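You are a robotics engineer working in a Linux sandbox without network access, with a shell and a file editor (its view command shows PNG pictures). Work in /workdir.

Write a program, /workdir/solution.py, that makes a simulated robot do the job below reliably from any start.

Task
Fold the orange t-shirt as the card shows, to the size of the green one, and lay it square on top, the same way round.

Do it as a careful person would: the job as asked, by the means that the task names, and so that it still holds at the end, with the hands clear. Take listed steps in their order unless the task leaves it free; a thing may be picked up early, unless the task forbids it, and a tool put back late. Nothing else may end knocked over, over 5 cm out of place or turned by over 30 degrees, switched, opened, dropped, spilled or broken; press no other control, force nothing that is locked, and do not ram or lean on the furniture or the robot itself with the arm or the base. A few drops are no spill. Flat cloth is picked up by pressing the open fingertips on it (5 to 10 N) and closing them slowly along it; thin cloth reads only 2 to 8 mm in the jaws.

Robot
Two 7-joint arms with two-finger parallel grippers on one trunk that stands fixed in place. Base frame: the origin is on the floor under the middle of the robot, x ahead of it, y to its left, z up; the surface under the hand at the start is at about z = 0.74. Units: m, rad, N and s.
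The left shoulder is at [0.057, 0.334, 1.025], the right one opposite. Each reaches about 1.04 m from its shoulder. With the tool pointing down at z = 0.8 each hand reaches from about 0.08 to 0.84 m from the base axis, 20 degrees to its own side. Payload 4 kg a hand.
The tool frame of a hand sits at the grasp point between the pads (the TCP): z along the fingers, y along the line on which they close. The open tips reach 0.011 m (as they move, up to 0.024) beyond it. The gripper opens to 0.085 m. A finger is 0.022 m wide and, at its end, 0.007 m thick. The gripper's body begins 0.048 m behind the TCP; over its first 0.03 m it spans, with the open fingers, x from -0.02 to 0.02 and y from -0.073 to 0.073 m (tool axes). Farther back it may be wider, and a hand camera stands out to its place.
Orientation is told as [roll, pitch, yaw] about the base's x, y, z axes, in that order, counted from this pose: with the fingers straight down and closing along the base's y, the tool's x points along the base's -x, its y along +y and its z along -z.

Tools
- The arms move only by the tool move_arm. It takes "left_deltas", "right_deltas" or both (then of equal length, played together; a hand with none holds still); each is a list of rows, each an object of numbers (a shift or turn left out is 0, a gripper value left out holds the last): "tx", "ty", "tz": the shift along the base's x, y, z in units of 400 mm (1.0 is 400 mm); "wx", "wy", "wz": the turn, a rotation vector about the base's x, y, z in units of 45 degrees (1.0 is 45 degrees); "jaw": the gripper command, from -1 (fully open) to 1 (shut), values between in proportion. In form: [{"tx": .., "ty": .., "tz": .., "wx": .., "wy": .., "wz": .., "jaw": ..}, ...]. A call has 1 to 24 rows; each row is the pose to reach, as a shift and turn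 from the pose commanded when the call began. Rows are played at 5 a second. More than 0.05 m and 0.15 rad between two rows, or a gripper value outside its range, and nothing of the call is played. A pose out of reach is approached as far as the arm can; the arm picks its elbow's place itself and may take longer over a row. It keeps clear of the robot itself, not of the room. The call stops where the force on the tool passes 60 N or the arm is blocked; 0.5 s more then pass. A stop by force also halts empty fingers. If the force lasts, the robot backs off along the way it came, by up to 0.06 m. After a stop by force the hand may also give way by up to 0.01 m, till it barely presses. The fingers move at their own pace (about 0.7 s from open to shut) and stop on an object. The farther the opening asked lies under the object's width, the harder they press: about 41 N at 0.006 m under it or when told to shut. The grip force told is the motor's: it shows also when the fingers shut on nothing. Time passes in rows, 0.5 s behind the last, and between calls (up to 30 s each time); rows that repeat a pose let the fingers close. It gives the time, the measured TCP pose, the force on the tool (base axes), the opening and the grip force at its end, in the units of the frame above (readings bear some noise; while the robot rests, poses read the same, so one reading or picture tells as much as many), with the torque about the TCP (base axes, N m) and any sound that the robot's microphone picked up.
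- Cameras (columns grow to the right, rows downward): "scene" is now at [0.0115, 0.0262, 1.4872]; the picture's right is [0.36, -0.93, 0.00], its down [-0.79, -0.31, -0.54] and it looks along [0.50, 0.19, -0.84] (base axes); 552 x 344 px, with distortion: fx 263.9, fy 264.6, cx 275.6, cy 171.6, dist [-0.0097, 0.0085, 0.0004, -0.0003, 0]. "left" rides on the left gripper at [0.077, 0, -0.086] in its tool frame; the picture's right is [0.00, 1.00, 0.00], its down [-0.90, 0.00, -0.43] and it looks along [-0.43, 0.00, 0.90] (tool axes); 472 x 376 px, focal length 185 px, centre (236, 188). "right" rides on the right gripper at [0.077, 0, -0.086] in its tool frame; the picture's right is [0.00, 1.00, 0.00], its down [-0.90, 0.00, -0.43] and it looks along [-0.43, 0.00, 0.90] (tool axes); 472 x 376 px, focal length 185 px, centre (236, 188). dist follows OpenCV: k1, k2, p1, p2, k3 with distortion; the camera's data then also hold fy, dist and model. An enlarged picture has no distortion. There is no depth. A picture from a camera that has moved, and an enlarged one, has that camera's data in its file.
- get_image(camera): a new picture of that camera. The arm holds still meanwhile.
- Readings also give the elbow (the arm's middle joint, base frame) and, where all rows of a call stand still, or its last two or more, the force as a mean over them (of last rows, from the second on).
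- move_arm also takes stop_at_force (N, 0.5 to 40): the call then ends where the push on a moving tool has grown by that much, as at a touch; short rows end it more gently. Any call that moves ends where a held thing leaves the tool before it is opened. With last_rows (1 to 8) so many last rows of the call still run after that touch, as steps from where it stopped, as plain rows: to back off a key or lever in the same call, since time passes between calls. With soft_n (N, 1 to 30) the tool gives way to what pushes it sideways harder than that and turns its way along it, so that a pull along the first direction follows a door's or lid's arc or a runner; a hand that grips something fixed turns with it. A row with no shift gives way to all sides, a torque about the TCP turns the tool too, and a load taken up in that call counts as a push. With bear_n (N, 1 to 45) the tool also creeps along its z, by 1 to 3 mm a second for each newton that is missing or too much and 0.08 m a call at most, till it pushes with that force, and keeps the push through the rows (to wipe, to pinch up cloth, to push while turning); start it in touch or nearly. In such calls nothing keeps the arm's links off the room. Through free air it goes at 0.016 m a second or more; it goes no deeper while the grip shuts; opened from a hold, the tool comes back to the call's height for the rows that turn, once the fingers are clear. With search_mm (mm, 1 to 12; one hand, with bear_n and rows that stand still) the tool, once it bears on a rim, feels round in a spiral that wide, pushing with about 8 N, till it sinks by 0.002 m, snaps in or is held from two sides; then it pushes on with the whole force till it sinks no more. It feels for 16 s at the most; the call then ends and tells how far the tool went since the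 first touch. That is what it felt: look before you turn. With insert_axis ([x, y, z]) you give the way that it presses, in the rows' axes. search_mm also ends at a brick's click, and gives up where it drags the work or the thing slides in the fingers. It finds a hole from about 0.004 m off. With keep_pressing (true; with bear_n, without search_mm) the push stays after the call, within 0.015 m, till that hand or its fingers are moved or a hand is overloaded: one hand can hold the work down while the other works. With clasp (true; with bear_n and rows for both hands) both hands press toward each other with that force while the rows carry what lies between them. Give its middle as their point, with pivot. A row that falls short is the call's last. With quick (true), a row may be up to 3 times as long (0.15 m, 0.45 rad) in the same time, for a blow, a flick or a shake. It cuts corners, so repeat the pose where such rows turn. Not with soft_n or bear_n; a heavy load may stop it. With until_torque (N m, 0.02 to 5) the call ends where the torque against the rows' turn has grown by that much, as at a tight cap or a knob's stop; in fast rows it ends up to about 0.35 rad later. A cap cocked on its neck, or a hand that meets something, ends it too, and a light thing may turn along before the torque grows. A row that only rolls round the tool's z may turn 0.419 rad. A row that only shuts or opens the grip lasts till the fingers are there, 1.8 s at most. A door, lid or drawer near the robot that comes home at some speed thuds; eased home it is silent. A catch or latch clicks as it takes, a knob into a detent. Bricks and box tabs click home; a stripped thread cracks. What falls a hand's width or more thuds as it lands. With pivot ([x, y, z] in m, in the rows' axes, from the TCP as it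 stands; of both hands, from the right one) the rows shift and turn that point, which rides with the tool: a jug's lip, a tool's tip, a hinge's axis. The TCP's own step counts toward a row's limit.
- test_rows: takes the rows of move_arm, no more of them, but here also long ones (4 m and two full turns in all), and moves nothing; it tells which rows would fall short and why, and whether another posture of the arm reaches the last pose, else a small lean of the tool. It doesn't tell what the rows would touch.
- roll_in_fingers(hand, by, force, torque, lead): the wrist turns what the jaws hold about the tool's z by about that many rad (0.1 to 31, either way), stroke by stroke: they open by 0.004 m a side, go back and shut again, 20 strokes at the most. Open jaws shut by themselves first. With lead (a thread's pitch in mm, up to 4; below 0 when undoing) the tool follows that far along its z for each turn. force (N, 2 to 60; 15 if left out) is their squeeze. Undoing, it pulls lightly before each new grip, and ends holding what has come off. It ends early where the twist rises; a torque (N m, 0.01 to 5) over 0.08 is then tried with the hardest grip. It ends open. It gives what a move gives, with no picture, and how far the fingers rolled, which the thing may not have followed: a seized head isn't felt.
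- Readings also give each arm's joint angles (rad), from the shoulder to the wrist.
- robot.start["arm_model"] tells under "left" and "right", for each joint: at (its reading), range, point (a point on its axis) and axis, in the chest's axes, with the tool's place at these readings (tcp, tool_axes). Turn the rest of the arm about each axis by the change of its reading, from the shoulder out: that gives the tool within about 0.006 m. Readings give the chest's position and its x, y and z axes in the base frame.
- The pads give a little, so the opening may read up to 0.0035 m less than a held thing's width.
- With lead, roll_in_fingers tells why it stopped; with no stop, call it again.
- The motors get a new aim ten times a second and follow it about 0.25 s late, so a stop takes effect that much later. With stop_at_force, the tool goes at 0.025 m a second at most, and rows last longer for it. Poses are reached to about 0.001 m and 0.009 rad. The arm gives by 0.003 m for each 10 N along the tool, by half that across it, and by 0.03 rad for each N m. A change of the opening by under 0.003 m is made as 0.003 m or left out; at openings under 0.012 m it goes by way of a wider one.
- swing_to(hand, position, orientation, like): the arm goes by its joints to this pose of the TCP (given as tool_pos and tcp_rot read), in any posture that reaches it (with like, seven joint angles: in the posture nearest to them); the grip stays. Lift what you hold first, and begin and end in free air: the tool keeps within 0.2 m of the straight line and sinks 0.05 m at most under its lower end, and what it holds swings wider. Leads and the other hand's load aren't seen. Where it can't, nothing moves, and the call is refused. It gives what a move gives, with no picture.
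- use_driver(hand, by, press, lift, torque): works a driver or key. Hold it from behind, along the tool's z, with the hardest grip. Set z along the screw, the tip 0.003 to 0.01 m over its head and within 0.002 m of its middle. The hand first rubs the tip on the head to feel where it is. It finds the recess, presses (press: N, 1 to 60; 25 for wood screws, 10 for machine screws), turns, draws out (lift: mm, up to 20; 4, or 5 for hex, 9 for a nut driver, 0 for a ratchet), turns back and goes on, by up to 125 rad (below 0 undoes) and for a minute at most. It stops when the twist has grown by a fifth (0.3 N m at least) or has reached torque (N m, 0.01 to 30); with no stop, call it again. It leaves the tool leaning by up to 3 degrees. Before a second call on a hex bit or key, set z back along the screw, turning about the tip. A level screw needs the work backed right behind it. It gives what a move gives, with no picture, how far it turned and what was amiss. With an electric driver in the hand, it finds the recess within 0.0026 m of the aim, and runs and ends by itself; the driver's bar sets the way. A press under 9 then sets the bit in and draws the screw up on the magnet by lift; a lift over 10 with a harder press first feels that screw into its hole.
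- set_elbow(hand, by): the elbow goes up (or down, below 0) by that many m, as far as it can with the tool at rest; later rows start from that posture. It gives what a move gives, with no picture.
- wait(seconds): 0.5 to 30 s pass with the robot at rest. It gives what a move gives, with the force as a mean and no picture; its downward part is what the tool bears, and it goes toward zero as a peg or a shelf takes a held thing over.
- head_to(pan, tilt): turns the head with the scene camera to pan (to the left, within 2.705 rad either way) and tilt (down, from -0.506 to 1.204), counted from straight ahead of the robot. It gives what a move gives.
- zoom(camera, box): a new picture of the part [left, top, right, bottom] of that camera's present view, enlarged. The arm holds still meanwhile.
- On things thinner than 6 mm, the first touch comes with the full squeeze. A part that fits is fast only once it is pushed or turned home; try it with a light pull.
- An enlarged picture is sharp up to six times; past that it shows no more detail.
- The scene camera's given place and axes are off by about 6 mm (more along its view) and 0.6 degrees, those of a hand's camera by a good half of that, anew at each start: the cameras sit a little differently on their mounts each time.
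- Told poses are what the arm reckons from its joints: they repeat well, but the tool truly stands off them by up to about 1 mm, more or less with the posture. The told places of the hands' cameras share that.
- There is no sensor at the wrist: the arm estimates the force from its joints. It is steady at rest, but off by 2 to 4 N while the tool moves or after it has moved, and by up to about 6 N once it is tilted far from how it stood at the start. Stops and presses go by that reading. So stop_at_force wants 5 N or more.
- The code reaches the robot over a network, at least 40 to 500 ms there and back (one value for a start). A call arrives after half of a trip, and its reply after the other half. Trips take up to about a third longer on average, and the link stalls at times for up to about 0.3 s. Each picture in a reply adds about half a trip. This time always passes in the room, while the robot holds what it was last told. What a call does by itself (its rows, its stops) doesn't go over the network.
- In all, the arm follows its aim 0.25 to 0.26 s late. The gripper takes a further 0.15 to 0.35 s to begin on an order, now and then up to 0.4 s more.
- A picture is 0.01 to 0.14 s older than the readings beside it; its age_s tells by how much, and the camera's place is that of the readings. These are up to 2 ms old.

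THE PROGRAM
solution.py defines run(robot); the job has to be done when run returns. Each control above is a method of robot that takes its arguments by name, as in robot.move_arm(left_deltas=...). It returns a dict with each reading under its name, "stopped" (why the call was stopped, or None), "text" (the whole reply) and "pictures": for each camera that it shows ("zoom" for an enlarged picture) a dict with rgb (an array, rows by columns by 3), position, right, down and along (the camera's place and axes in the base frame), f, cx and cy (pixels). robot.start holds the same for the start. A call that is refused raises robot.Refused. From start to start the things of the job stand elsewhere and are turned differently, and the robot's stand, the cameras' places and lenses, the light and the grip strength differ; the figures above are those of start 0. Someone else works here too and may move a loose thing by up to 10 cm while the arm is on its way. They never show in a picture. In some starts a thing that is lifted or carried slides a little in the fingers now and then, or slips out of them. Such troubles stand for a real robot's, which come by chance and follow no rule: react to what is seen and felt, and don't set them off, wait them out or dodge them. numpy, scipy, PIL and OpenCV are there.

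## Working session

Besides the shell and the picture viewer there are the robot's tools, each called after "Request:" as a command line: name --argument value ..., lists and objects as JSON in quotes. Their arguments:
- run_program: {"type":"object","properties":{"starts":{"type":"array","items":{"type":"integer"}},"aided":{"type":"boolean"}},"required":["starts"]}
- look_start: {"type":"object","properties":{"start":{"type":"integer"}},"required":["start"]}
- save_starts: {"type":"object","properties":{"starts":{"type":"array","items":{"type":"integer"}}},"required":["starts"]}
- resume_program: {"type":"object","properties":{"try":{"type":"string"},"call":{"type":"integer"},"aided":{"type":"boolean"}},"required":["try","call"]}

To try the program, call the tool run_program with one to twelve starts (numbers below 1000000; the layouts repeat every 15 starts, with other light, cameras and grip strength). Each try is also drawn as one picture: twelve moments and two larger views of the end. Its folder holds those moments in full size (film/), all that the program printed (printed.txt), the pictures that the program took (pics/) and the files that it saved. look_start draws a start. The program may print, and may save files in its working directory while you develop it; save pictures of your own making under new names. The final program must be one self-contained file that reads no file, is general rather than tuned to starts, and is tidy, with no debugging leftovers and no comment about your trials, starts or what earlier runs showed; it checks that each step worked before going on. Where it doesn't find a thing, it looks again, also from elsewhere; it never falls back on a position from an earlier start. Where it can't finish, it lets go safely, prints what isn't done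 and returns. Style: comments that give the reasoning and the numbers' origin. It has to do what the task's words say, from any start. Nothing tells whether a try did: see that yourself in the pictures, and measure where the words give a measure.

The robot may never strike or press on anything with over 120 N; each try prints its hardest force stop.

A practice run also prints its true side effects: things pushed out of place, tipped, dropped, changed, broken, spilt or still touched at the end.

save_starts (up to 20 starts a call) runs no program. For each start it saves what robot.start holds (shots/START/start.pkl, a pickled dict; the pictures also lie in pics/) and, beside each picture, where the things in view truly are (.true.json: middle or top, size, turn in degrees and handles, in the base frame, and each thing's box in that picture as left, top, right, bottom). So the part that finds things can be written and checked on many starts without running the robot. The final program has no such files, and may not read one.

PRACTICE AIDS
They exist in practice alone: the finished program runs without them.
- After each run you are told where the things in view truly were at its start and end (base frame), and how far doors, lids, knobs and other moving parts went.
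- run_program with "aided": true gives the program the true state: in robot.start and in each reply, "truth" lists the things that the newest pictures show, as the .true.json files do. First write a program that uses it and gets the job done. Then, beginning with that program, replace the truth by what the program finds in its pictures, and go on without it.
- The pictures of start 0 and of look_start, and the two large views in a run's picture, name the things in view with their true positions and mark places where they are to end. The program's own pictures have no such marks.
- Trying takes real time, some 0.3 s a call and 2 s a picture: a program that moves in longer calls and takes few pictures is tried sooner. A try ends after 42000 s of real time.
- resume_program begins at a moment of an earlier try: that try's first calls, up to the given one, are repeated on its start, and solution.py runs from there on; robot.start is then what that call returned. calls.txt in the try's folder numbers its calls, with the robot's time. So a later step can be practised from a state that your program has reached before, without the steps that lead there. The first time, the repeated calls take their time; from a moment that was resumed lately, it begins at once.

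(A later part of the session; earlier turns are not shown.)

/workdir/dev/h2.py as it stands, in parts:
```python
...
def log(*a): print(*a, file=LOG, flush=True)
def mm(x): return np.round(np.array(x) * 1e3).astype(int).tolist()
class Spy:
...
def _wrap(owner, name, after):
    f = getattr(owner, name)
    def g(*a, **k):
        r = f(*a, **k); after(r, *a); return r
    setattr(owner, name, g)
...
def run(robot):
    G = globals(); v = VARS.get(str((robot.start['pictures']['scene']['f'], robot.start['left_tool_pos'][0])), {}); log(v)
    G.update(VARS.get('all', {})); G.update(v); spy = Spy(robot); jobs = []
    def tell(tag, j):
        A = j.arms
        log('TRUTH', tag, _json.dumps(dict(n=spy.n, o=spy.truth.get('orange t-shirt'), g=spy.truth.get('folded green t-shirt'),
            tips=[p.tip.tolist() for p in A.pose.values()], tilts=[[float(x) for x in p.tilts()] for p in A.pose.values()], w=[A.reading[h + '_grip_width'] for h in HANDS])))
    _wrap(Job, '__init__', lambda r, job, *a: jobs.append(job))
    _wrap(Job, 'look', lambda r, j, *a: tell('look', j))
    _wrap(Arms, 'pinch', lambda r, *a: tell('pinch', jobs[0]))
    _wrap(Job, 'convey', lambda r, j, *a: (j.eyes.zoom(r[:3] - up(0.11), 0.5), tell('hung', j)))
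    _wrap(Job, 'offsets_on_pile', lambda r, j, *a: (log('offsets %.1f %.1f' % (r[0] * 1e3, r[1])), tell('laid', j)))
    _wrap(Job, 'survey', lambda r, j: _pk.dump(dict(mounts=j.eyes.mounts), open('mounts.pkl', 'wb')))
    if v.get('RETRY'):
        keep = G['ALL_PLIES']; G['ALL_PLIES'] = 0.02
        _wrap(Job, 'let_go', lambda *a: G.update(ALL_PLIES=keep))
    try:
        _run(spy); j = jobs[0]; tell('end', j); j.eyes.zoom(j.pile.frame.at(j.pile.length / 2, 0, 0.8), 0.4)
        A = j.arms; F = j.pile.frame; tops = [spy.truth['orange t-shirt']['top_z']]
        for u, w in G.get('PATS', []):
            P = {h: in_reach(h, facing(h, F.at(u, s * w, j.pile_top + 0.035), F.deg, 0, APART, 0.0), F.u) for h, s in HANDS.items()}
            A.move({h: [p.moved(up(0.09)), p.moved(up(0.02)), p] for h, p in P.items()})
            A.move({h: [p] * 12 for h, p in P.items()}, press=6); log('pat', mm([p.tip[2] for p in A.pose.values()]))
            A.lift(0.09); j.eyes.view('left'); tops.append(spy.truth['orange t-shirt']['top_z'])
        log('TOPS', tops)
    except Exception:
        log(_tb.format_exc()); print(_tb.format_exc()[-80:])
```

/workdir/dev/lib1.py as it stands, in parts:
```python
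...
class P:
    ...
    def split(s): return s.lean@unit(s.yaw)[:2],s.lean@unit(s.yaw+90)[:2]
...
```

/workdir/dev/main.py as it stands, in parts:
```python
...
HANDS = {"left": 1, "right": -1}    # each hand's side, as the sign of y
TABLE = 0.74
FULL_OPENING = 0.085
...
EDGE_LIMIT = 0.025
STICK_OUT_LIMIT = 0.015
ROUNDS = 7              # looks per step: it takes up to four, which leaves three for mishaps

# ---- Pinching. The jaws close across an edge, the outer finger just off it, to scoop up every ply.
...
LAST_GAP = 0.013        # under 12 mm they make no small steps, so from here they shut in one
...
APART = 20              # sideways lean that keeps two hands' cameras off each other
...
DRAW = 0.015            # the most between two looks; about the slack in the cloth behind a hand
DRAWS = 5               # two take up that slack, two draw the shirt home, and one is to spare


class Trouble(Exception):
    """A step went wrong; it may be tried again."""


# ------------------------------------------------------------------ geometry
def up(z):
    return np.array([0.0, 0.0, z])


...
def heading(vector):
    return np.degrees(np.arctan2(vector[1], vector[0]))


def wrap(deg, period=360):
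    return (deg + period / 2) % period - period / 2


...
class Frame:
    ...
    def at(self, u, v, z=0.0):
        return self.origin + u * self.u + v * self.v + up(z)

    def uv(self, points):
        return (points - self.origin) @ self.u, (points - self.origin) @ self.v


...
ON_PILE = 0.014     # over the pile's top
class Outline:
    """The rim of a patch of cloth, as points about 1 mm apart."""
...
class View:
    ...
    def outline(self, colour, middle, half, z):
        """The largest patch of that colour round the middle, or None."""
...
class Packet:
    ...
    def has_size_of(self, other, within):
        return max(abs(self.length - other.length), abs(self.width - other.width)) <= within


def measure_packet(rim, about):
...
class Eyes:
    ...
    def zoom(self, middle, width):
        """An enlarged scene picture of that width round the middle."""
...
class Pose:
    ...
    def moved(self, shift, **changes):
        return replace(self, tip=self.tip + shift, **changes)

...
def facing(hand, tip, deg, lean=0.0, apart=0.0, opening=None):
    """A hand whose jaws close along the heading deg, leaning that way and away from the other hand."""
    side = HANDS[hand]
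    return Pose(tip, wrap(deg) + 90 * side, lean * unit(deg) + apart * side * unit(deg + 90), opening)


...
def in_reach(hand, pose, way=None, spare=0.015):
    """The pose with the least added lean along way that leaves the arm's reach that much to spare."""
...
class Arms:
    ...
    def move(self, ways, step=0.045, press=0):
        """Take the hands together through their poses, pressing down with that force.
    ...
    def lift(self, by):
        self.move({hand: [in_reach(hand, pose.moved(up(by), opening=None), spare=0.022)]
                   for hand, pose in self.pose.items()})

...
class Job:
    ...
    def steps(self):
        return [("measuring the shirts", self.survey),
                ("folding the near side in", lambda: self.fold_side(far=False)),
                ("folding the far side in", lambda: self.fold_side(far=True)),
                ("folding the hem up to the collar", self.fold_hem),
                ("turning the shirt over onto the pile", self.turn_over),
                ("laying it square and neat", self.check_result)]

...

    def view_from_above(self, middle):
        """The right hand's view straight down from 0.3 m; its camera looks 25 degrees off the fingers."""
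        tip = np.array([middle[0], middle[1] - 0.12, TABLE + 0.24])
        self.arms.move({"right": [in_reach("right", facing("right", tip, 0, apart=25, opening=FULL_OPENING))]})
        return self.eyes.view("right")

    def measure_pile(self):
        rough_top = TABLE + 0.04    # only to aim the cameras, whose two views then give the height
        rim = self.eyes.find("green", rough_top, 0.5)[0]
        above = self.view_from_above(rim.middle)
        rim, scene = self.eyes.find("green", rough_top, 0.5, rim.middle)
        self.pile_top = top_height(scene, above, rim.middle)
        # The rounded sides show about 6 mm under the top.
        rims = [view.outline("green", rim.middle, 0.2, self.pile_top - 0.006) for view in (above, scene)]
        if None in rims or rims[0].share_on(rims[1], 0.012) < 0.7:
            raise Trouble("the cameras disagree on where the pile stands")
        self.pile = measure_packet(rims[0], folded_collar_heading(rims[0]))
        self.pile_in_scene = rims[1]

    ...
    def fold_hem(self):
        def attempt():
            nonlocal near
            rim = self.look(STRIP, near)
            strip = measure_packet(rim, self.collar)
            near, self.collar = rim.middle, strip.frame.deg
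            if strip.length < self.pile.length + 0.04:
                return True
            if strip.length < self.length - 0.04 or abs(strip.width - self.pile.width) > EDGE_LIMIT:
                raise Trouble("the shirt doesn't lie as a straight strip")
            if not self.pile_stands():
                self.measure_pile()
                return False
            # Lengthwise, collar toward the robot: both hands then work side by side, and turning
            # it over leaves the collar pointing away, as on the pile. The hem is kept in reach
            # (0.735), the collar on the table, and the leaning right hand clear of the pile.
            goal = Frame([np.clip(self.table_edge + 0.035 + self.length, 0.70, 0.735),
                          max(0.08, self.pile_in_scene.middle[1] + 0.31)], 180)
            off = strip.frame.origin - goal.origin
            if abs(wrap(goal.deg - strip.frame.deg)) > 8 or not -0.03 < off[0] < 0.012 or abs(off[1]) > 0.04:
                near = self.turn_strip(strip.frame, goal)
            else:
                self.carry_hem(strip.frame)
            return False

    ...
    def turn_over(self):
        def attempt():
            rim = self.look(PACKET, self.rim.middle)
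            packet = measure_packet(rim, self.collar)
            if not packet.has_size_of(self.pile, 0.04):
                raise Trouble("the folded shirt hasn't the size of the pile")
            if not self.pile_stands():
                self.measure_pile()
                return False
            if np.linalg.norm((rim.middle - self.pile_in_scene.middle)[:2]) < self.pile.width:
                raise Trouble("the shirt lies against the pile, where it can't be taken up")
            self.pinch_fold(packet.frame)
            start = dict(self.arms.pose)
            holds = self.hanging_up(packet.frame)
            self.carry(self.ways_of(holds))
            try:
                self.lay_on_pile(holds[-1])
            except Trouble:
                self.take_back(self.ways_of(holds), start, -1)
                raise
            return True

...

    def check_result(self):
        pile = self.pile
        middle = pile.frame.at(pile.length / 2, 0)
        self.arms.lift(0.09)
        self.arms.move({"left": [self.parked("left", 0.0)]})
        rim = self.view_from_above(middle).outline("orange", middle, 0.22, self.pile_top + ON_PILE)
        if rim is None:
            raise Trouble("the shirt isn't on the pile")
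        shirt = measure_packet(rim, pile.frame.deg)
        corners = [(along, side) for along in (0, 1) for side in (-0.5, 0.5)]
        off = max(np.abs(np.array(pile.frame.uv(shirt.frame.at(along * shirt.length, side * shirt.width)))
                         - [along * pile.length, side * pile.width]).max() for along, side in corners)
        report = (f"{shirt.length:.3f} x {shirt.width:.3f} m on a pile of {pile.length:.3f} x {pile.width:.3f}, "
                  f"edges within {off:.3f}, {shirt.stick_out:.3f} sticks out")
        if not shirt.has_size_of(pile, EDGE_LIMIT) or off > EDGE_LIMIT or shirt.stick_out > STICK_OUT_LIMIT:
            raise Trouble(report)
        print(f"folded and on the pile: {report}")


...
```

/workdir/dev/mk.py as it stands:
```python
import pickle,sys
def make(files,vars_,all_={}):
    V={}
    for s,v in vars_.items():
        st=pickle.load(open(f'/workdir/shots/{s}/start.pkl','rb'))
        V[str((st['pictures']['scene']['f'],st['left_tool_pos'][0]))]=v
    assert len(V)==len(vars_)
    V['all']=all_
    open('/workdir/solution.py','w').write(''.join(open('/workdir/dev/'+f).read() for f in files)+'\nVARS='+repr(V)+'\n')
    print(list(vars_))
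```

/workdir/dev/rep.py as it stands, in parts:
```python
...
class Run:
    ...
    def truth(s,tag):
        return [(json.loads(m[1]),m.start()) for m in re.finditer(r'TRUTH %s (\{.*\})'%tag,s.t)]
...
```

View /tmp/a.png

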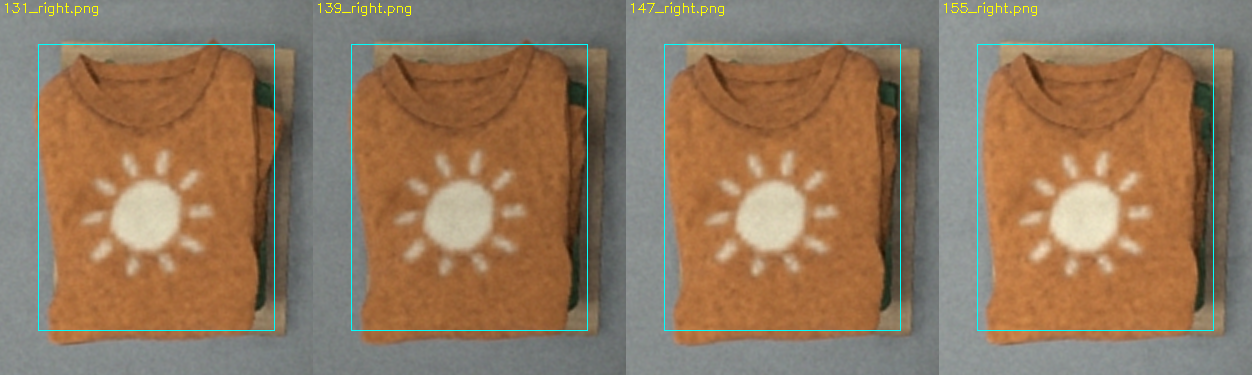

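```bash
cd /workdir/dev; python - <<'E'
s=open('main.py').read()
def rep(a,b):
    global s
    assert s.count(a)==1,a
    s=s.replace(a,b)
rep("""DRAWS = 5               # two take up that slack, two draw the shirt home, and one is to spare
""","""DRAWS = 5               # two take up that slack, two draw the shirt home, and one is to spare

# ---- Tucking in what sticks out at the sides.
TUCK_FROM = 0.007       # between the 4 mm of the pile's own shirts and the 10 that the card allows
TUCK_PAST = 0.018       # a rolled edge gives by more than its own thickness (14 mm) before it slides
TUCKS = 3               # a side has two layers, and one try is to spare
""")
rep('''("laying it square and neat", self.check_result)]''','''("leaving it square and neat", self.neaten)]''')
a=s.index("    def view_from_above"); b=s.index("    def measure_pile")
s=s[:a]+'''    def views_from_above(self, middle, hands):
        """Those hands' views straight down from 0.3 m; a camera looks 25 degrees off its fingers.

        Each camera stands 0.1 m to its own side of the middle, so that the fingers hide no shirt.
        """
        tips = {hand: np.array([middle[0], middle[1] + 0.12 * HANDS[hand], TABLE + 0.24]) for hand in hands}
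        self.arms.move({hand: [in_reach(hand, facing(hand, tip, 0, apart=25, opening=FULL_OPENING))]
                        for hand, tip in tips.items()})
        return {hand: self.eyes.view(hand) for hand in hands}

'''+s[b:]
rep("above = self.view_from_above(rim.middle)",'above = self.views_from_above(rim.middle, ["right"])["right"]')
a=s.index("    def check_result"); b=s.index("        corners = [(along, side)")
s=s[:a]+'''    # ---- neatening

    def neaten(self):
        """Tuck in the layers that have rolled out at the sides while the shirt hung."""
        for tucks in range(TUCKS + 1):
            rim = self.seen_on_pile()
            shirt = measure_packet(rim, self.pile.frame.deg)
            u, v = shirt.frame.uv(rim.points)
            spots = {hand: (u[np.argmax(side * v)], np.max(side * v)) for hand, side in HANDS.items()}
            spots = {hand: spot for hand, spot in spots.items() if spot[1] > shirt.width / 2 + TUCK_FROM}
            if not spots or tucks == TUCKS:
                break
            self.tuck_in(shirt, spots)
        self.check_result(shirt)

    def seen_on_pile(self):
        """The laid shirt's outline. Each side is taken from the camera over it, which sees both layers."""
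        middle = self.pile.frame.at(self.pile.length / 2, 0)
        self.arms.lift(0.03)
        halves = []
        for hand, view in self.views_from_above(middle, HANDS).items():
            rim = view.outline("orange", middle, 0.22, self.pile_top + ON_PILE)
            if rim is None:
                raise Trouble("the shirt isn't on the pile")
            halves.append(rim.points[HANDS[hand] * self.pile.frame.uv(rim.points)[1] > 0])
        points = np.concatenate(halves)
        return Outline(points[np.argsort(heading((points - middle).T))], np.ones(len(points), bool), True)

    def tuck_in(self, shirt, spots):
        """Push the sides in at the spots (u, distance from the middle) with the fingers' edges."""
        level = self.pile_top + ON_PILE / 2     # the lower layer's middle, and clear of the pile
        down, push = {}, {}
        for hand, (u, v) in spots.items():
            # A fingertip's edge is 0.011 from its middle; it comes down 0.015 clear of the cloth.
            outside, inside = (
                in_reach(hand, facing(hand, shirt.frame.at(u, HANDS[hand] * (reach + 0.011), level),
                                      shirt.frame.deg, apart=APART, opening=LAST_GAP), shirt.frame.u)
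                for reach in (v + 0.015, shirt.width / 2 - TUCK_PAST))
            down[hand] = [outside.moved(up(0.08)), outside]
            push[hand] = [inside, inside, outside, outside.moved(up(0.04))]
        self.arms.move(down)
        self.arms.move(push, step=0.008)    # 0.04 m/s: the cloth slides and isn't flicked

    def check_result(self, shirt):
        pile = self.pile
'''+s[b:]
open('main.py','w').write(s)
h=open('h2.py').read()
a=h.index("        A = j.arms; F = j.pile.frame; tops"); b=h.index("    except Exception")
h=h[:a]+h[b:]
h=h.replace("    _wrap(Job, 'survey'","""    def seen(r, j):
        k = measure_packet(r, j.pile.frame.deg); u, v = k.frame.uv(r.points); o = spy.truth['orange t-shirt']; U, W = j.pile.frame.uv(r.points)
        log('SEEN', 'LW', mm([k.length, k.width]), 'out L/R', mm([v.max() - k.width / 2, -v.min() - k.width / 2]), 'at', mm([u[v.argmax()], u[v.argmin()]]), 'v', mm([W.min(), W.max()]), 'u', mm([U.min(), U.max()]), 'ang %.1f' % wrap(k.frame.deg - j.pile.frame.deg), 'neck', mm(j.pile.frame.uv(np.array(o['neck']))), 'top', o['top_z'])
    _wrap(Job, 'seen_on_pile', seen)
    _wrap(Job, 'survey'""")
h=h.replace("lambda r, j, *a: (j.eyes.zoom(r[:3] - up(0.11), 0.5), tell('hung', j))","lambda r, j, *a: (j.eyes.zoom(a[1][:3] - up(0.11), 0.5), tell('hung', j))")
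open('h2.py','w').write(h)
E
python -m pyflakes main.py; awk 'length>120' main.py; timeout 500 python fake2.py /workdir/dev/main.py 3 2>&1 | tail -4
sed 's/^TUCK_FROM = 0.007/TUCK_FROM = -0.01/' main.py > /tmp/m.py; for n in 3 4 5 6 10 13 14; do timeout 200 python fake2.py /tmp/m.py $n 2>&1 | grep -v "trying again" | tail -3 | cut -c1-150; done
```

```text
not done: leaving it square and neat (0.221 x 0.180 m on a pile of 0.221 x 0.180, edges within 0.031, 0.001 sticks out)
3 calls 95 t 149 pinches 4 cpu 5
not done: leaving it square and neat (0.221 x 0.180 m on a pile of 0.221 x 0.180, edges within 0.031, 0.001 sticks out)
3 calls 113 t 177 pinches 4 cpu 6
not done: folding the hem up to the collar, turning the shirt over onto the pile, leaving it square and neat (the shirt doesn't lie as a straight stri
4 calls 81 t 102 pinches 2 cpu 5
not done: folding the hem up to the collar, turning the shirt over onto the pile, leaving it square and neat (the shirt doesn't lie as a straight stri
5 calls 81 t 103 pinches 2 cpu 5
not done: folding the hem up to the collar, turning the shirt over onto the pile, leaving it square and neat (the shirt doesn't lie as a straight stri
6 calls 81 t 102 pinches 2 cpu 5
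not done: folding the hem up to the collar, turning the shirt over onto the pile, leaving it square and neat (the shirt doesn't lie as a straight stri
10 calls 81 t 102 pinches 2 cpu 5
not done: folding the hem up to the collar, turning the shirt over onto the pile, leaving it square and neat (the shirt doesn't lie as a straight stri
13 calls 81 t 102 pinches 2 cpu 5
not done: folding the hem up to the collar, turning the shirt over onto the pile, leaving it square and neat (the shirt doesn't lie as a straight stri
14 calls 81 t 102 pinches 2 cpu 5
python3.13: No module named pyflakes
```

```bash
cd /workdir/dev; python - <<'E'
s=open('main.py').read()
def rep(a,b):
    global s
    assert s.count(a)==1,a
    s=s.replace(a,b)
rep("        self.arms.lift(0.03)\n        halves","        halves")
rep("""            if strip.length < self.pile.length + 0.04:
                return True
            if strip.length < self.length - 0.04 or abs(strip.width - self.pile.width) > EDGE_LIMIT:
""","""            if strip.length < self.pile.length + MISFOLD:
                return True
            if strip.length < self.length - MISFOLD or abs(strip.width - self.pile.width) > MISFOLD:
""")
rep("packet.has_size_of(self.pile, 0.04)","packet.has_size_of(self.pile, MISFOLD)")
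rep("""STICK_OUT_LIMIT = 0.015
""","""STICK_OUT_LIMIT = 0.015
MISFOLD = 0.04          # the two limits together: a size off by more can't come right any more
""")
open('main.py','w').write(s)
E
sed 's/^TUCK_FROM = 0.007/TUCK_FROM = -0.01/' main.py > /tmp/m.py; for n in 4 5 6 10 13 14; do timeout 200 python fake2.py /tmp/m.py $n 2>&1 | grep -v "trying again" | tail -3 | cut -c1-150; done
python -c "
from mk import make
make(['main.py','h2.py'],{n:{} for n in (0,1,2,3,4,5,6,7,8,10,12,13)})"
```

```text
not done: leaving it square and neat (0.221 x 0.181 m on a pile of 0.221 x 0.181, edges within 0.031, 0.001 sticks out)
4 calls 109 t 174 pinches 4 cpu 6
not done: leaving it square and neat (0.222 x 0.181 m on a pile of 0.221 x 0.179, edges within 0.030, 0.001 sticks out)
5 calls 109 t 174 pinches 4 cpu 6
not done: leaving it square and neat (0.220 x 0.180 m on a pile of 0.221 x 0.180, edges within 0.031, 0.002 sticks out)
6 calls 109 t 173 pinches 4 cpu 6
not done: leaving it square and neat (0.221 x 0.179 m on a pile of 0.220 x 0.179, edges within 0.033, 0.002 sticks out)
10 calls 109 t 173 pinches 4 cpu 6
not done: leaving it square and neat (0.222 x 0.180 m on a pile of 0.221 x 0.180, edges within 0.032, 0.002 sticks out)
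13 calls 110 t 175 pinches 4 cpu 6
not done: leaving it square and neat (0.221 x 0.180 m on a pile of 0.221 x 0.180, edges within 0.031, 0.002 sticks out)
14 calls 109 t 174 pinches 4 cpu 6
[0, 1, 2, 3, 4, 5, 6, 7, 8, 10, 12, 13]
```

Request:
run_program --starts '[0,1,2,3,4,5,6,7,8,10,12,13]' --aided true

```text
start 0: the program ran to its end; ended at 222 s after 105 calls; force stops 0; side effects: none; picture: runs/032_start0/film.png
truly, at the start (base frame, m): orange t-shirt middle [0.53, 0.116, 0.742], its own corners (two of the hem, then the upper outer ends) [[0.715, -0.101, 0.742], [0.383, -0.129, 0.742], [0.268, 0.209, 0.743], [0.771, 0.252, 0.743]], the middle of its top edge [0.512, 0.318, 0.742], 100% lying open; folded green t-shirt middle [0.492, -0.331, 0.78], turned -72.0 degrees; folded blue t-shirt middle [0.49, -0.325, 0.759], turned -75.0 degrees; pile board middle [0.489, -0.329, 0.744], turned -74.0 degrees; folding card middle [0.787, -0.369, 0.873], turned -86.0 degrees
truly, at the end (base frame, m): orange t-shirt middle [0.484, -0.331, 0.806], its own corners (two of the hem, then the upper outer ends) [[0.566, -0.26, 0.8], [0.572, -0.339, 0.797], [0.514, -0.278, 0.808], [0.531, -0.372, 0.811]], the middle of its top edge [0.594, -0.285, 0.791], 26% lying open; folded green t-shirt middle [0.491, -0.329, 0.78], turned -72.0 degrees; folded blue t-shirt middle [0.489, -0.323, 0.759], turned -74.0 degrees; pile board middle [0.489, -0.329, 0.744], turned -74.0 degrees; folding card middle [0.787, -0.369, 0.873], turned -86.0 degrees
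folded and on the pile: 0.231 x 0.173 m on a pile of 0.220 x 0.179, edges within 0.015, 0.004 sticks out

start 1: the program ran to its end; ended at 231 s after 108 calls; force stops 0; side effects: none; picture: runs/032_start1/film.png
truly, at the start (base frame, m): orange t-shirt middle [0.53, 0.153, 0.742], its own corners (two of the hem, then the upper outer ends) [[0.381, 0.397, 0.742], [0.713, 0.372, 0.742], [0.772, 0.02, 0.743], [0.269, 0.058, 0.743]], the middle of its top edge [0.514, -0.048, 0.742], 100% lying open; folded green t-shirt middle [0.415, -0.273, 0.78], turned -106.0 degrees; folded blue t-shirt middle [0.413, -0.269, 0.759], turned -109.0 degrees; pile board middle [0.413, -0.269, 0.744], turned -107.0 degrees
truly, at the end (base frame, m): orange t-shirt middle [0.399, -0.248, 0.806], its own corners (two of the hem, then the upper outer ends) [[0.507, -0.234, 0.796], [0.495, -0.299, 0.802], [0.425, -0.191, 0.799], [0.427, -0.294, 0.815]], the middle of its top edge [0.51, -0.258, 0.794], 25% lying open; folded green t-shirt middle [0.41, -0.254, 0.78], turned -100.0 degrees; folded blue t-shirt middle [0.411, -0.258, 0.759], turned -105.0 degrees; pile board middle [0.413, -0.269, 0.744], turned -107.0 degrees; folding card middle [0.743, -0.307, 0.873], turned -91.0 degrees
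not done: leaving it square and neat (0.226 x 0.167 m on a pile of 0.221 x 0.180, edges within 0.045, 0.007 sticks out)

start 2: the program ran to its end; ended at 177 s after 105 calls; force stops 0; side effects: none; picture: runs/032_start2/film.png
truly, at the start (base frame, m): orange t-shirt middle [0.58, 0.203, 0.742], its own corners (two of the hem, then the upper outer ends) [[0.408, 0.431, 0.742], [0.74, 0.44, 0.742], [0.836, 0.096, 0.743], [0.331, 0.082, 0.743]], the middle of its top edge [0.586, 0.001, 0.742], 100% lying open; folded green t-shirt middle [0.486, -0.223, 0.78], turned -106.0 degrees; folded blue t-shirt middle [0.484, -0.22, 0.759], turned -109.0 degrees; pile board middle [0.484, -0.22, 0.744], turned -107.0 degrees
truly, at the end (base frame, m): orange t-shirt middle [0.474, -0.216, 0.806], its own corners (two of the hem, then the upper outer ends) [[0.584, -0.201, 0.796], [0.55, -0.279, 0.795], [0.511, -0.171, 0.806], [0.504, -0.268, 0.812]], the middle of its top edge [0.582, -0.251, 0.792], 25% lying open; folded green t-shirt middle [0.486, -0.221, 0.78], turned -105.0 degrees; folded blue t-shirt middle [0.484, -0.218, 0.759], turned -108.0 degrees; pile board middle [0.484, -0.219, 0.744], turned -107.0 degrees; folding card middle [0.86, -0.255, 0.873], turned -94.0 degrees
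folded and on the pile: 0.233 x 0.173 m on a pile of 0.223 x 0.182, edges within 0.009, 0.006 sticks out

start 3: the program ran to its end; ended at 199 s after 105 calls; force stops 0; side effects: none; picture: runs/032_start3/film.png
truly, at the start (base frame, m): orange t-shirt middle [0.529, 0.103, 0.742], its own corners (two of the hem, then the upper outer ends) [[0.388, 0.351, 0.742], [0.719, 0.317, 0.742], [0.769, -0.037, 0.743], [0.267, 0.015, 0.743]], the middle of its top edge [0.509, -0.098, 0.742], 100% lying open; folded green t-shirt middle [0.474, -0.307, 0.78], turned -63.0 degrees; folded blue t-shirt middle [0.47, -0.308, 0.759], turned -66.0 degrees; pile board middle [0.47, -0.306, 0.744], turned -64.0 degrees
truly, at the end (base frame, m): orange t-shirt middle [0.46, -0.305, 0.804], its own corners (two of the hem, then the upper outer ends) [[0.533, -0.229, 0.794], [0.547, -0.286, 0.812], [0.449, -0.241, 0.801], [0.511, -0.325, 0.803]], the middle of its top edge [0.564, -0.252, 0.792], 26% lying open; folded green t-shirt middle [0.469, -0.302, 0.78], turned -61.0 degrees; folded blue t-shirt middle [0.466, -0.304, 0.759], turned -64.0 degrees; pile board middle [0.47, -0.306, 0.744], turned -64.0 degrees; folding card middle [0.777, -0.351, 0.873], turned -87.0 degrees
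folded and on the pile: 0.236 x 0.168 m on a pile of 0.220 x 0.180, edges within 0.016, 0.005 sticks out

start 4: the program ran to its end; ended at 195 s after 108 calls; force stops 0; side effects: none; picture: runs/032_start4/film.png
truly, at the start (base frame, m): orange t-shirt middle [0.53, 0.166, 0.742], its own corners (two of the hem, then the upper outer ends) [[0.712, -0.054, 0.742], [0.379, -0.077, 0.742], [0.27, 0.263, 0.743], [0.774, 0.298, 0.743]], the middle of its top edge [0.516, 0.368, 0.742], 100% lying open; folded green t-shirt middle [0.415, -0.25, 0.78], turned -112.0 degrees; folded blue t-shirt middle [0.414, -0.242, 0.759], turned -115.0 degrees; pile board middle [0.414, -0.246, 0.744], turned -113.0 degrees
truly, at the end (base frame, m): orange t-shirt middle [0.398, -0.246, 0.805], its own corners (two of the hem, then the upper outer ends) [[0.512, -0.244, 0.8], [0.468, -0.328, 0.795], [0.448, -0.214, 0.806], [0.4, -0.313, 0.8]], the middle of its top edge [0.51, -0.28, 0.792], 26% lying open; folded green t-shirt middle [0.415, -0.25, 0.78], turned -112.0 degrees; folded blue t-shirt middle [0.413, -0.242, 0.759], turned -115.0 degrees; pile board middle [0.414, -0.246, 0.744], turned -113.0 degrees; folding card middle [0.778, -0.317, 0.873], turned -82.0 degrees
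folded and on the pile: 0.238 x 0.171 m on a pile of 0.223 x 0.181, edges within 0.011, 0.005 sticks out

start 5: the program ran to its end; ended at 211 s after 103 calls; force stops 0; side effects: none; picture: runs/032_start5/film.png
truly, at the start (base frame, m): orange t-shirt middle [0.53, 0.116, 0.742], its own corners (two of the hem, then the upper outer ends) [[0.697, -0.115, 0.742], [0.364, -0.116, 0.742], [0.277, 0.23, 0.743], [0.782, 0.232, 0.743]], the middle of its top edge [0.529, 0.319, 0.742], 100% lying open; folded green t-shirt middle [0.417, -0.373, 0.78], turned -101.0 degrees; folded blue t-shirt middle [0.415, -0.373, 0.759], turned -104.0 degrees; pile board middle [0.414, -0.369, 0.744], turned -102.0 degrees
truly, at the end (base frame, m): orange t-shirt middle [0.401, -0.372, 0.805], its own corners (two of the hem, then the upper outer ends) [[0.505, -0.341, 0.803], [0.485, -0.418, 0.805], [0.449, -0.329, 0.807], [0.422, -0.43, 0.801]], the middle of its top edge [0.518, -0.4, 0.792], 26% lying open; folded green t-shirt middle [0.416, -0.373, 0.78], turned -101.0 degrees; folded blue t-shirt middle [0.415, -0.373, 0.759], turned -104.0 degrees; pile board middle [0.414, -0.369, 0.744], turned -102.0 degrees
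folded and on the pile: 0.230 x 0.170 m on a pile of 0.220 x 0.180, edges within 0.010, 0.006 sticks out

start 6: the program ran to its end; ended at 182 s after 108 calls; force stops 0; side effects: none; picture: runs/032_start6/film.png
truly, at the start (base frame, m): orange t-shirt middle [0.529, 0.216, 0.742], its own corners (two of the hem, then the upper outer ends) [[0.717, 0.001, 0.742], [0.386, -0.03, 0.742], [0.267, 0.306, 0.743], [0.77, 0.354, 0.743]], the middle of its top edge [0.51, 0.418, 0.742], 100% lying open; folded green t-shirt middle [0.382, -0.214, 0.78], turned -93.0 degrees; folded blue t-shirt middle [0.38, -0.214, 0.759], turned -95.0 degrees; pile board middle [0.379, -0.211, 0.744], turned -94.0 degrees
truly, at the end (base frame, m): orange t-shirt middle [0.367, -0.211, 0.804], its own corners (two of the hem, then the upper outer ends) [[0.471, -0.179, 0.799], [0.457, -0.255, 0.794], [0.389, -0.161, 0.804], [0.395, -0.276, 0.801]], the middle of its top edge [0.483, -0.199, 0.792], 26% lying open; folded green t-shirt middle [0.382, -0.214, 0.78], turned -93.0 degrees; folded blue t-shirt middle [0.38, -0.214, 0.759], turned -95.0 degrees; pile board middle [0.379, -0.211, 0.744], turned -94.0 degrees
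folded and on the pile: 0.233 x 0.176 m on a pile of 0.222 x 0.180, edges within 0.007, 0.007 sticks out

start 7: the program ran to its end; ended at 179 s after 97 calls; force stops 0; side effects: none; picture: runs/032_start7/film.png
truly, at the start (base frame, m): orange t-shirt middle [0.53, 0.116, 0.742], its own corners (two of the hem, then the upper outer ends) [[0.697, -0.116, 0.742], [0.364, -0.116, 0.742], [0.278, 0.231, 0.743], [0.782, 0.231, 0.743]], the middle of its top edge [0.53, 0.319, 0.742], 100% lying open; folded green t-shirt middle [0.478, -0.302, 0.78], turned -96.0 degrees; folded blue t-shirt middle [0.477, -0.304, 0.759], turned -99.0 degrees; pile board middle [0.476, -0.298, 0.744], turned -97.0 degrees; folding card middle [0.779, -0.354, 0.873], turned -91.0 degrees
truly, at the end (base frame, m): orange t-shirt middle [0.477, -0.3, 0.805], its own corners (two of the hem, then the upper outer ends) [[0.581, -0.267, 0.799], [0.563, -0.349, 0.8], [0.523, -0.252, 0.81], [0.505, -0.353, 0.803]], the middle of its top edge [0.592, -0.308, 0.79], 26% lying open; folded green t-shirt middle [0.478, -0.302, 0.78], turned -96.0 degrees; folded blue t-shirt middle [0.477, -0.304, 0.759], turned -99.0 degrees; pile board middle [0.476, -0.298, 0.744], turned -97.0 degrees; folding card middle [0.779, -0.354, 0.873], turned -91.0 degrees
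folded and on the pile: 0.228 x 0.177 m on a pile of 0.221 x 0.180, edges within 0.012, 0.005 sticks out

start 8: the program ran to its end; ended at 200 s after 94 calls; force stops 0; side effects: none; picture: runs/032_start8/film.png
truly, at the start (base frame, m): orange t-shirt middle [0.53, 0.116, 0.742], its own corners (two of the hem, then the upper outer ends) [[0.707, -0.108, 0.742], [0.374, -0.123, 0.742], [0.272, 0.219, 0.743], [0.777, 0.242, 0.743]], the middle of its top edge [0.52, 0.318, 0.742], 100% lying open; folded green t-shirt middle [0.473, -0.371, 0.78], turned -77.0 degrees; folded blue t-shirt middle [0.472, -0.362, 0.759], turned -80.0 degrees; pile board middle [0.469, -0.369, 0.744], turned -79.0 degrees; folding card middle [0.757, -0.362, 0.873], turned -91.0 degrees
truly, at the end (base frame, m): orange t-shirt middle [0.457, -0.377, 0.805], its own corners (two of the hem, then the upper outer ends) [[0.548, -0.315, 0.8], [0.559, -0.39, 0.8], [0.477, -0.324, 0.803], [0.495, -0.432, 0.801]], the middle of its top edge [0.573, -0.348, 0.792], 26% lying open; folded green t-shirt middle [0.473, -0.371, 0.78], turned -77.0 degrees; folded blue t-shirt middle [0.472, -0.362, 0.759], turned -80.0 degrees; pile board middle [0.469, -0.369, 0.744], turned -79.0 degrees; folding card middle [0.757, -0.362, 0.873], turned -91.0 degrees
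folded and on the pile: 0.232 x 0.173 m on a pile of 0.220 x 0.180, edges within 0.007, 0.006 sticks out

start 10: the program ran to its end; ended at 237 s after 109 calls; force stops 0; side effects: none; picture: runs/032_start10/film.png
truly, at the start (base frame, m): orange t-shirt middle [0.529, 0.103, 0.742], its own corners (two of the hem, then the upper outer ends) [[0.385, 0.35, 0.742], [0.716, 0.319, 0.742], [0.77, -0.034, 0.743], [0.268, 0.012, 0.743]], the middle of its top edge [0.511, -0.098, 0.742], 100% lying open
truly, at the end (base frame, m): orange t-shirt middle [0.461, -0.362, 0.805], its own corners (two of the hem, then the upper outer ends) [[0.564, -0.379, 0.798], [0.532, -0.427, 0.805], [0.514, -0.326, 0.801], [0.468, -0.421, 0.816]], the middle of its top edge [0.561, -0.423, 0.792], 26% lying open; folded green t-shirt middle [0.47, -0.37, 0.78], turned -119.0 degrees; folded blue t-shirt middle [0.469, -0.362, 0.759], turned -121.0 degrees; pile board middle [0.47, -0.366, 0.744], turned -119.0 degrees; folding card middle [0.827, -0.374, 0.873], turned -84.0 degrees
folded and on the pile: 0.237 x 0.170 m on a pile of 0.222 x 0.181, edges within 0.008, 0.005 sticks out

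start 12: the program ran to its end; ended at 198 s after 116 calls; force stops 0; side effects: none; picture: runs/032_start12/film.png
truly, at the start (base frame, m): orange t-shirt middle [0.53, 0.116, 0.742], its own corners (two of the hem, then the upper outer ends) [[0.711, -0.104, 0.742], [0.379, -0.126, 0.742], [0.27, 0.214, 0.743], [0.774, 0.247, 0.743]], the middle of its top edge [0.516, 0.318, 0.742], 100% lying open; folded green t-shirt middle [0.455, -0.347, 0.78], turned -82.0 degrees; folded blue t-shirt middle [0.455, -0.338, 0.759], turned -84.0 degrees; pile board middle [0.452, -0.344, 0.744], turned -83.0 degrees; folding card middle [0.777, -0.362, 0.873], turned -89.0 degrees
truly, at the end (base frame, m): orange t-shirt middle [0.438, -0.347, 0.805], its own corners (two of the hem, then the upper outer ends) [[0.532, -0.292, 0.795], [0.533, -0.368, 0.795], [0.463, -0.298, 0.806], [0.476, -0.402, 0.8]], the middle of its top edge [0.552, -0.319, 0.792], 26% lying open; folded green t-shirt middle [0.454, -0.346, 0.78], turned -81.0 degrees; folded blue t-shirt middle [0.454, -0.337, 0.759], turned -84.0 degrees; pile board middle [0.452, -0.344, 0.744], turned -83.0 degrees; folding card middle [0.777, -0.362, 0.873], turned -89.0 degrees
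folded and on the pile: 0.233 x 0.170 m on a pile of 0.221 x 0.180, edges within 0.010, 0.007 sticks out

start 13: the program ran to its end; ended at 200 s after 112 calls; force stops 0; side effects: none; picture: runs/032_start13/film.png
truly, at the start (base frame, m): orange t-shirt middle [0.53, 0.116, 0.742], its own corners (two of the hem, then the upper outer ends) [[0.697, -0.116, 0.742], [0.364, -0.116, 0.742], [0.278, 0.231, 0.743], [0.782, 0.231, 0.743]], the middle of its top edge [0.53, 0.319, 0.742], 100% lying open; folded green t-shirt middle [0.496, -0.359, 0.78], turned -103.0 degrees; folded blue t-shirt middle [0.495, -0.358, 0.759], turned -105.0 degrees; pile board middle [0.494, -0.355, 0.744], turned -104.0 degrees
truly, at the end (base frame, m): orange t-shirt middle [0.484, -0.353, 0.805], its own corners (two of the hem, then the upper outer ends) [[0.591, -0.332, 0.797], [0.57, -0.427, 0.795], [0.523, -0.313, 0.813], [0.496, -0.416, 0.801]], the middle of its top edge [0.596, -0.362, 0.792], 26% lying open; folded green t-shirt middle [0.496, -0.359, 0.78], turned -103.0 degrees; folded blue t-shirt middle [0.494, -0.358, 0.759], turned -105.0 degrees; pile board middle [0.494, -0.355, 0.744], turned -104.0 degrees; folding card middle [0.809, -0.366, 0.873], turned -98.0 degrees
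folded and on the pile: 0.230 x 0.176 m on a pile of 0.220 x 0.179, edges within 0.007, 0.005 sticks out
```

```bash
cd /workdir/dev; cp main_029.py ../solution.py; cp main.py main_032.py; for d in $(ls -d ../runs/032_start* | sort -V); do echo ${d##*_} $(grep -c offsets $d/log.txt) looks; grep 'SEEN\|Error' $d/log.txt | cut -c5-; done; python rep3.py 032 | grep -o 'hung.*hem\[[^>]*\|ERR.*'
```

```text
start0 3 looks
 LW [230, 173] out L/R [5, 7] at [190, 161] v [-94, 93] u [-2, 229] ang 1.9 neck [223, 5] top 0.832
 LW [231, 173] out L/R [3, 4] at [191, 117] v [-89, 97] u [-3, 228] ang 3.6 neck [222, 10] top 0.833
start1 3 looks
 LW [227, 166] out L/R [7, 7] at [195, 167] v [-87, 96] u [-6, 225] ang 3.2 neck [211, 7] top 0.831
 LW [226, 167] out L/R [4, 7] at [191, 165] v [-78, 119] u [-21, 220] ang 8.6 neck [199, 36] top 0.831
start2 3 looks
 LW [233, 173] out L/R [9, 9] at [171, 175] v [-95, 96] u [-7, 229] ang 1.7 neck [214, -7] top 0.831
 LW [233, 173] out L/R [6, 5] at [201, 199] v [-90, 95] u [-8, 226] ang 2.0 neck [212, -4] top 0.83
start3 3 looks
 LW [236, 168] out L/R [9, 8] at [199, 169] v [-91, 93] u [-8, 230] ang 1.3 neck [216, -6] top 0.823
 LW [236, 168] out L/R [4, 5] at [211, 207] v [-83, 97] u [-11, 227] ang 2.3 neck [215, 3] top 0.823
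start4 4 looks
 LW [235, 178] out L/R [10, 11] at [188, 171] v [-105, 94] u [-12, 229] ang -0.1 neck [211, 7] top 0.825
 LW [238, 171] out L/R [5, 4] at [138, 123] v [-95, 85] u [-12, 228] ang -0.6 neck [210, 5] top 0.825
start5 4 looks
 LW [230, 170] out L/R [6, 6] at [185, 182] v [-96, 85] u [-13, 224] ang -0.4 neck [216, -9] top 0.829
start6 4 looks
 LW [235, 179] out L/R [9, 7] at [186, 159] v [-96, 100] u [-8, 228] ang 1.5 neck [213, 19] top 0.825
 LW [233, 176] out L/R [5, 7] at [184, 160] v [-96, 92] u [-8, 228] ang 0.7 neck [212, 18] top 0.825
start7 2 looks
 LW [228, 177] out L/R [4, 5] at [208, 137] v [-94, 95] u [1, 231] ang 2.2 neck [225, 2] top 0.827
start8 1 looks
 LW [232, 173] out L/R [4, 6] at [160, 200] v [-95, 88] u [-11, 224] ang 0.2 neck [213, -2] top 0.833
start10 4 looks
 LW [236, 169] out L/R [8, 12] at [196, 200] v [-94, 94] u [-11, 228] ang 1.2 neck [217, -8] top 0.829
 LW [237, 170] out L/R [2, 4] at [163, 164] v [-89, 88] u [-12, 229] ang 0.5 neck [216, -9] top 0.829
start12 4 looks
 LW [233, 176] out L/R [9, 11] at [176, 167] v [-100, 96] u [-9, 229] ang 1.0 neck [214, 12] top 0.828
 LW [233, 170] out L/R [3, 7] at [17, 120] v [-91, 90] u [-9, 226] ang 1.5 neck [212, 10] top 0.828
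start13 5 looks
 LW [234, 181] out L/R [10, 11] at [182, 171] v [-102, 100] u [-6, 229] ang -0.0 neck [212, 18] top 0.826
 LW [230, 176] out L/R [4, 5] at [151, 144] v [-95, 89] u [-6, 226] ang -1.2 neck [210, 16] top 0.826
hung w[6.3, 7.3] neck[0, 187] hem[36, 190][-39, 182] 
hung w[8.0, 6.8] neck[14, 184] hem[36, 189][-29, 190] 
hung w[7.2, 6.8] neck[-11, 187] hem[36, 191][-43, 185] 
hung w[7.1, 7.1] neck[-4, 183] hem[28, 187][-28, 182] 
hung w[6.7, 7.2] neck[-3, 188] hem[36, 192][-45, 185] 
hung w[6.8, 6.8] neck[-22, 190] hem[30, 195][-47, 181] 
hung w[7.3, 7.9] neck[10, 184] hem[32, 189][-40, 183] 
hung w[7.6, 7.6] neck[3, 184] hem[37, 191][-39, 185] 
hung w[6.5, 6.8] neck[-4, 180] hem[32, 184][-39, 179] 
hung w[6.8, 7.1] neck[2, 188] hem[40, 192][-19, 185] 
hung w[7.1, 6.8] neck[13, 186] hem[40, 194][-30, 183] 
hung w[6.4, 6.7] neck[14, 184] hem[42, 192][-49, 194] 
```

```bash
cd /workdir/dev; cmp main_029.py ../solution.py && echo same; python - <<'E'
import re,json,glob,numpy as np
for pre in ('027','028','032'):
  out=[]
  for d in sorted(glob.glob(f'/workdir/runs/{pre}_start*'),key=lambda s:int(s.split('start')[1])):
    t=open(d+'/log.txt').read()
    L=[json.loads(m[1]) for m in re.finditer(r'TRUTH laid (\{.*\})',t)]
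    out.append((int(d.split('start')[1]),round(L[0]['tips'][0][2]-0.042,4),L[0]['g']['foot_top_z'][1]))
  print(pre,out)
E
python rep3.py 032 >/dev/null
```

```text
same
027 [(0, 0.786, 0.791), (1, 0.782, 0.791), (2, 0.782, 0.791), (3, 0.781, 0.791), (4, 0.786, 0.791), (5, 0.785, 0.791), (6, 0.786, 0.791), (7, 0.786, 0.791), (8, 0.786, 0.791), (9, 0.786, 0.791), (10, 0.782, 0.791), (12, 0.786, 0.791)]
028 [(0, 0.786, 0.791), (1, 0.782, 0.791), (2, 0.781, 0.791), (4, 0.787, 0.791), (5, 0.785, 0.791), (7, 0.786, 0.791), (8, 0.786, 0.791), (10, 0.783, 0.791), (11, 0.786, 0.791), (12, 0.786, 0.791), (13, 0.785, 0.791), (14, 0.784, 0.791)]
032 [(0, 0.786, 0.791), (1, 0.782, 0.791), (2, 0.781, 0.791), (3, 0.781, 0.791), (4, 0.786, 0.791), (5, 0.786, 0.791), (6, 0.785, 0.791), (7, 0.786, 0.791), (8, 0.786, 0.791), (10, 0.783, 0.791), (12, 0.786, 0.791), (13, 0.786, 0.791)]
```

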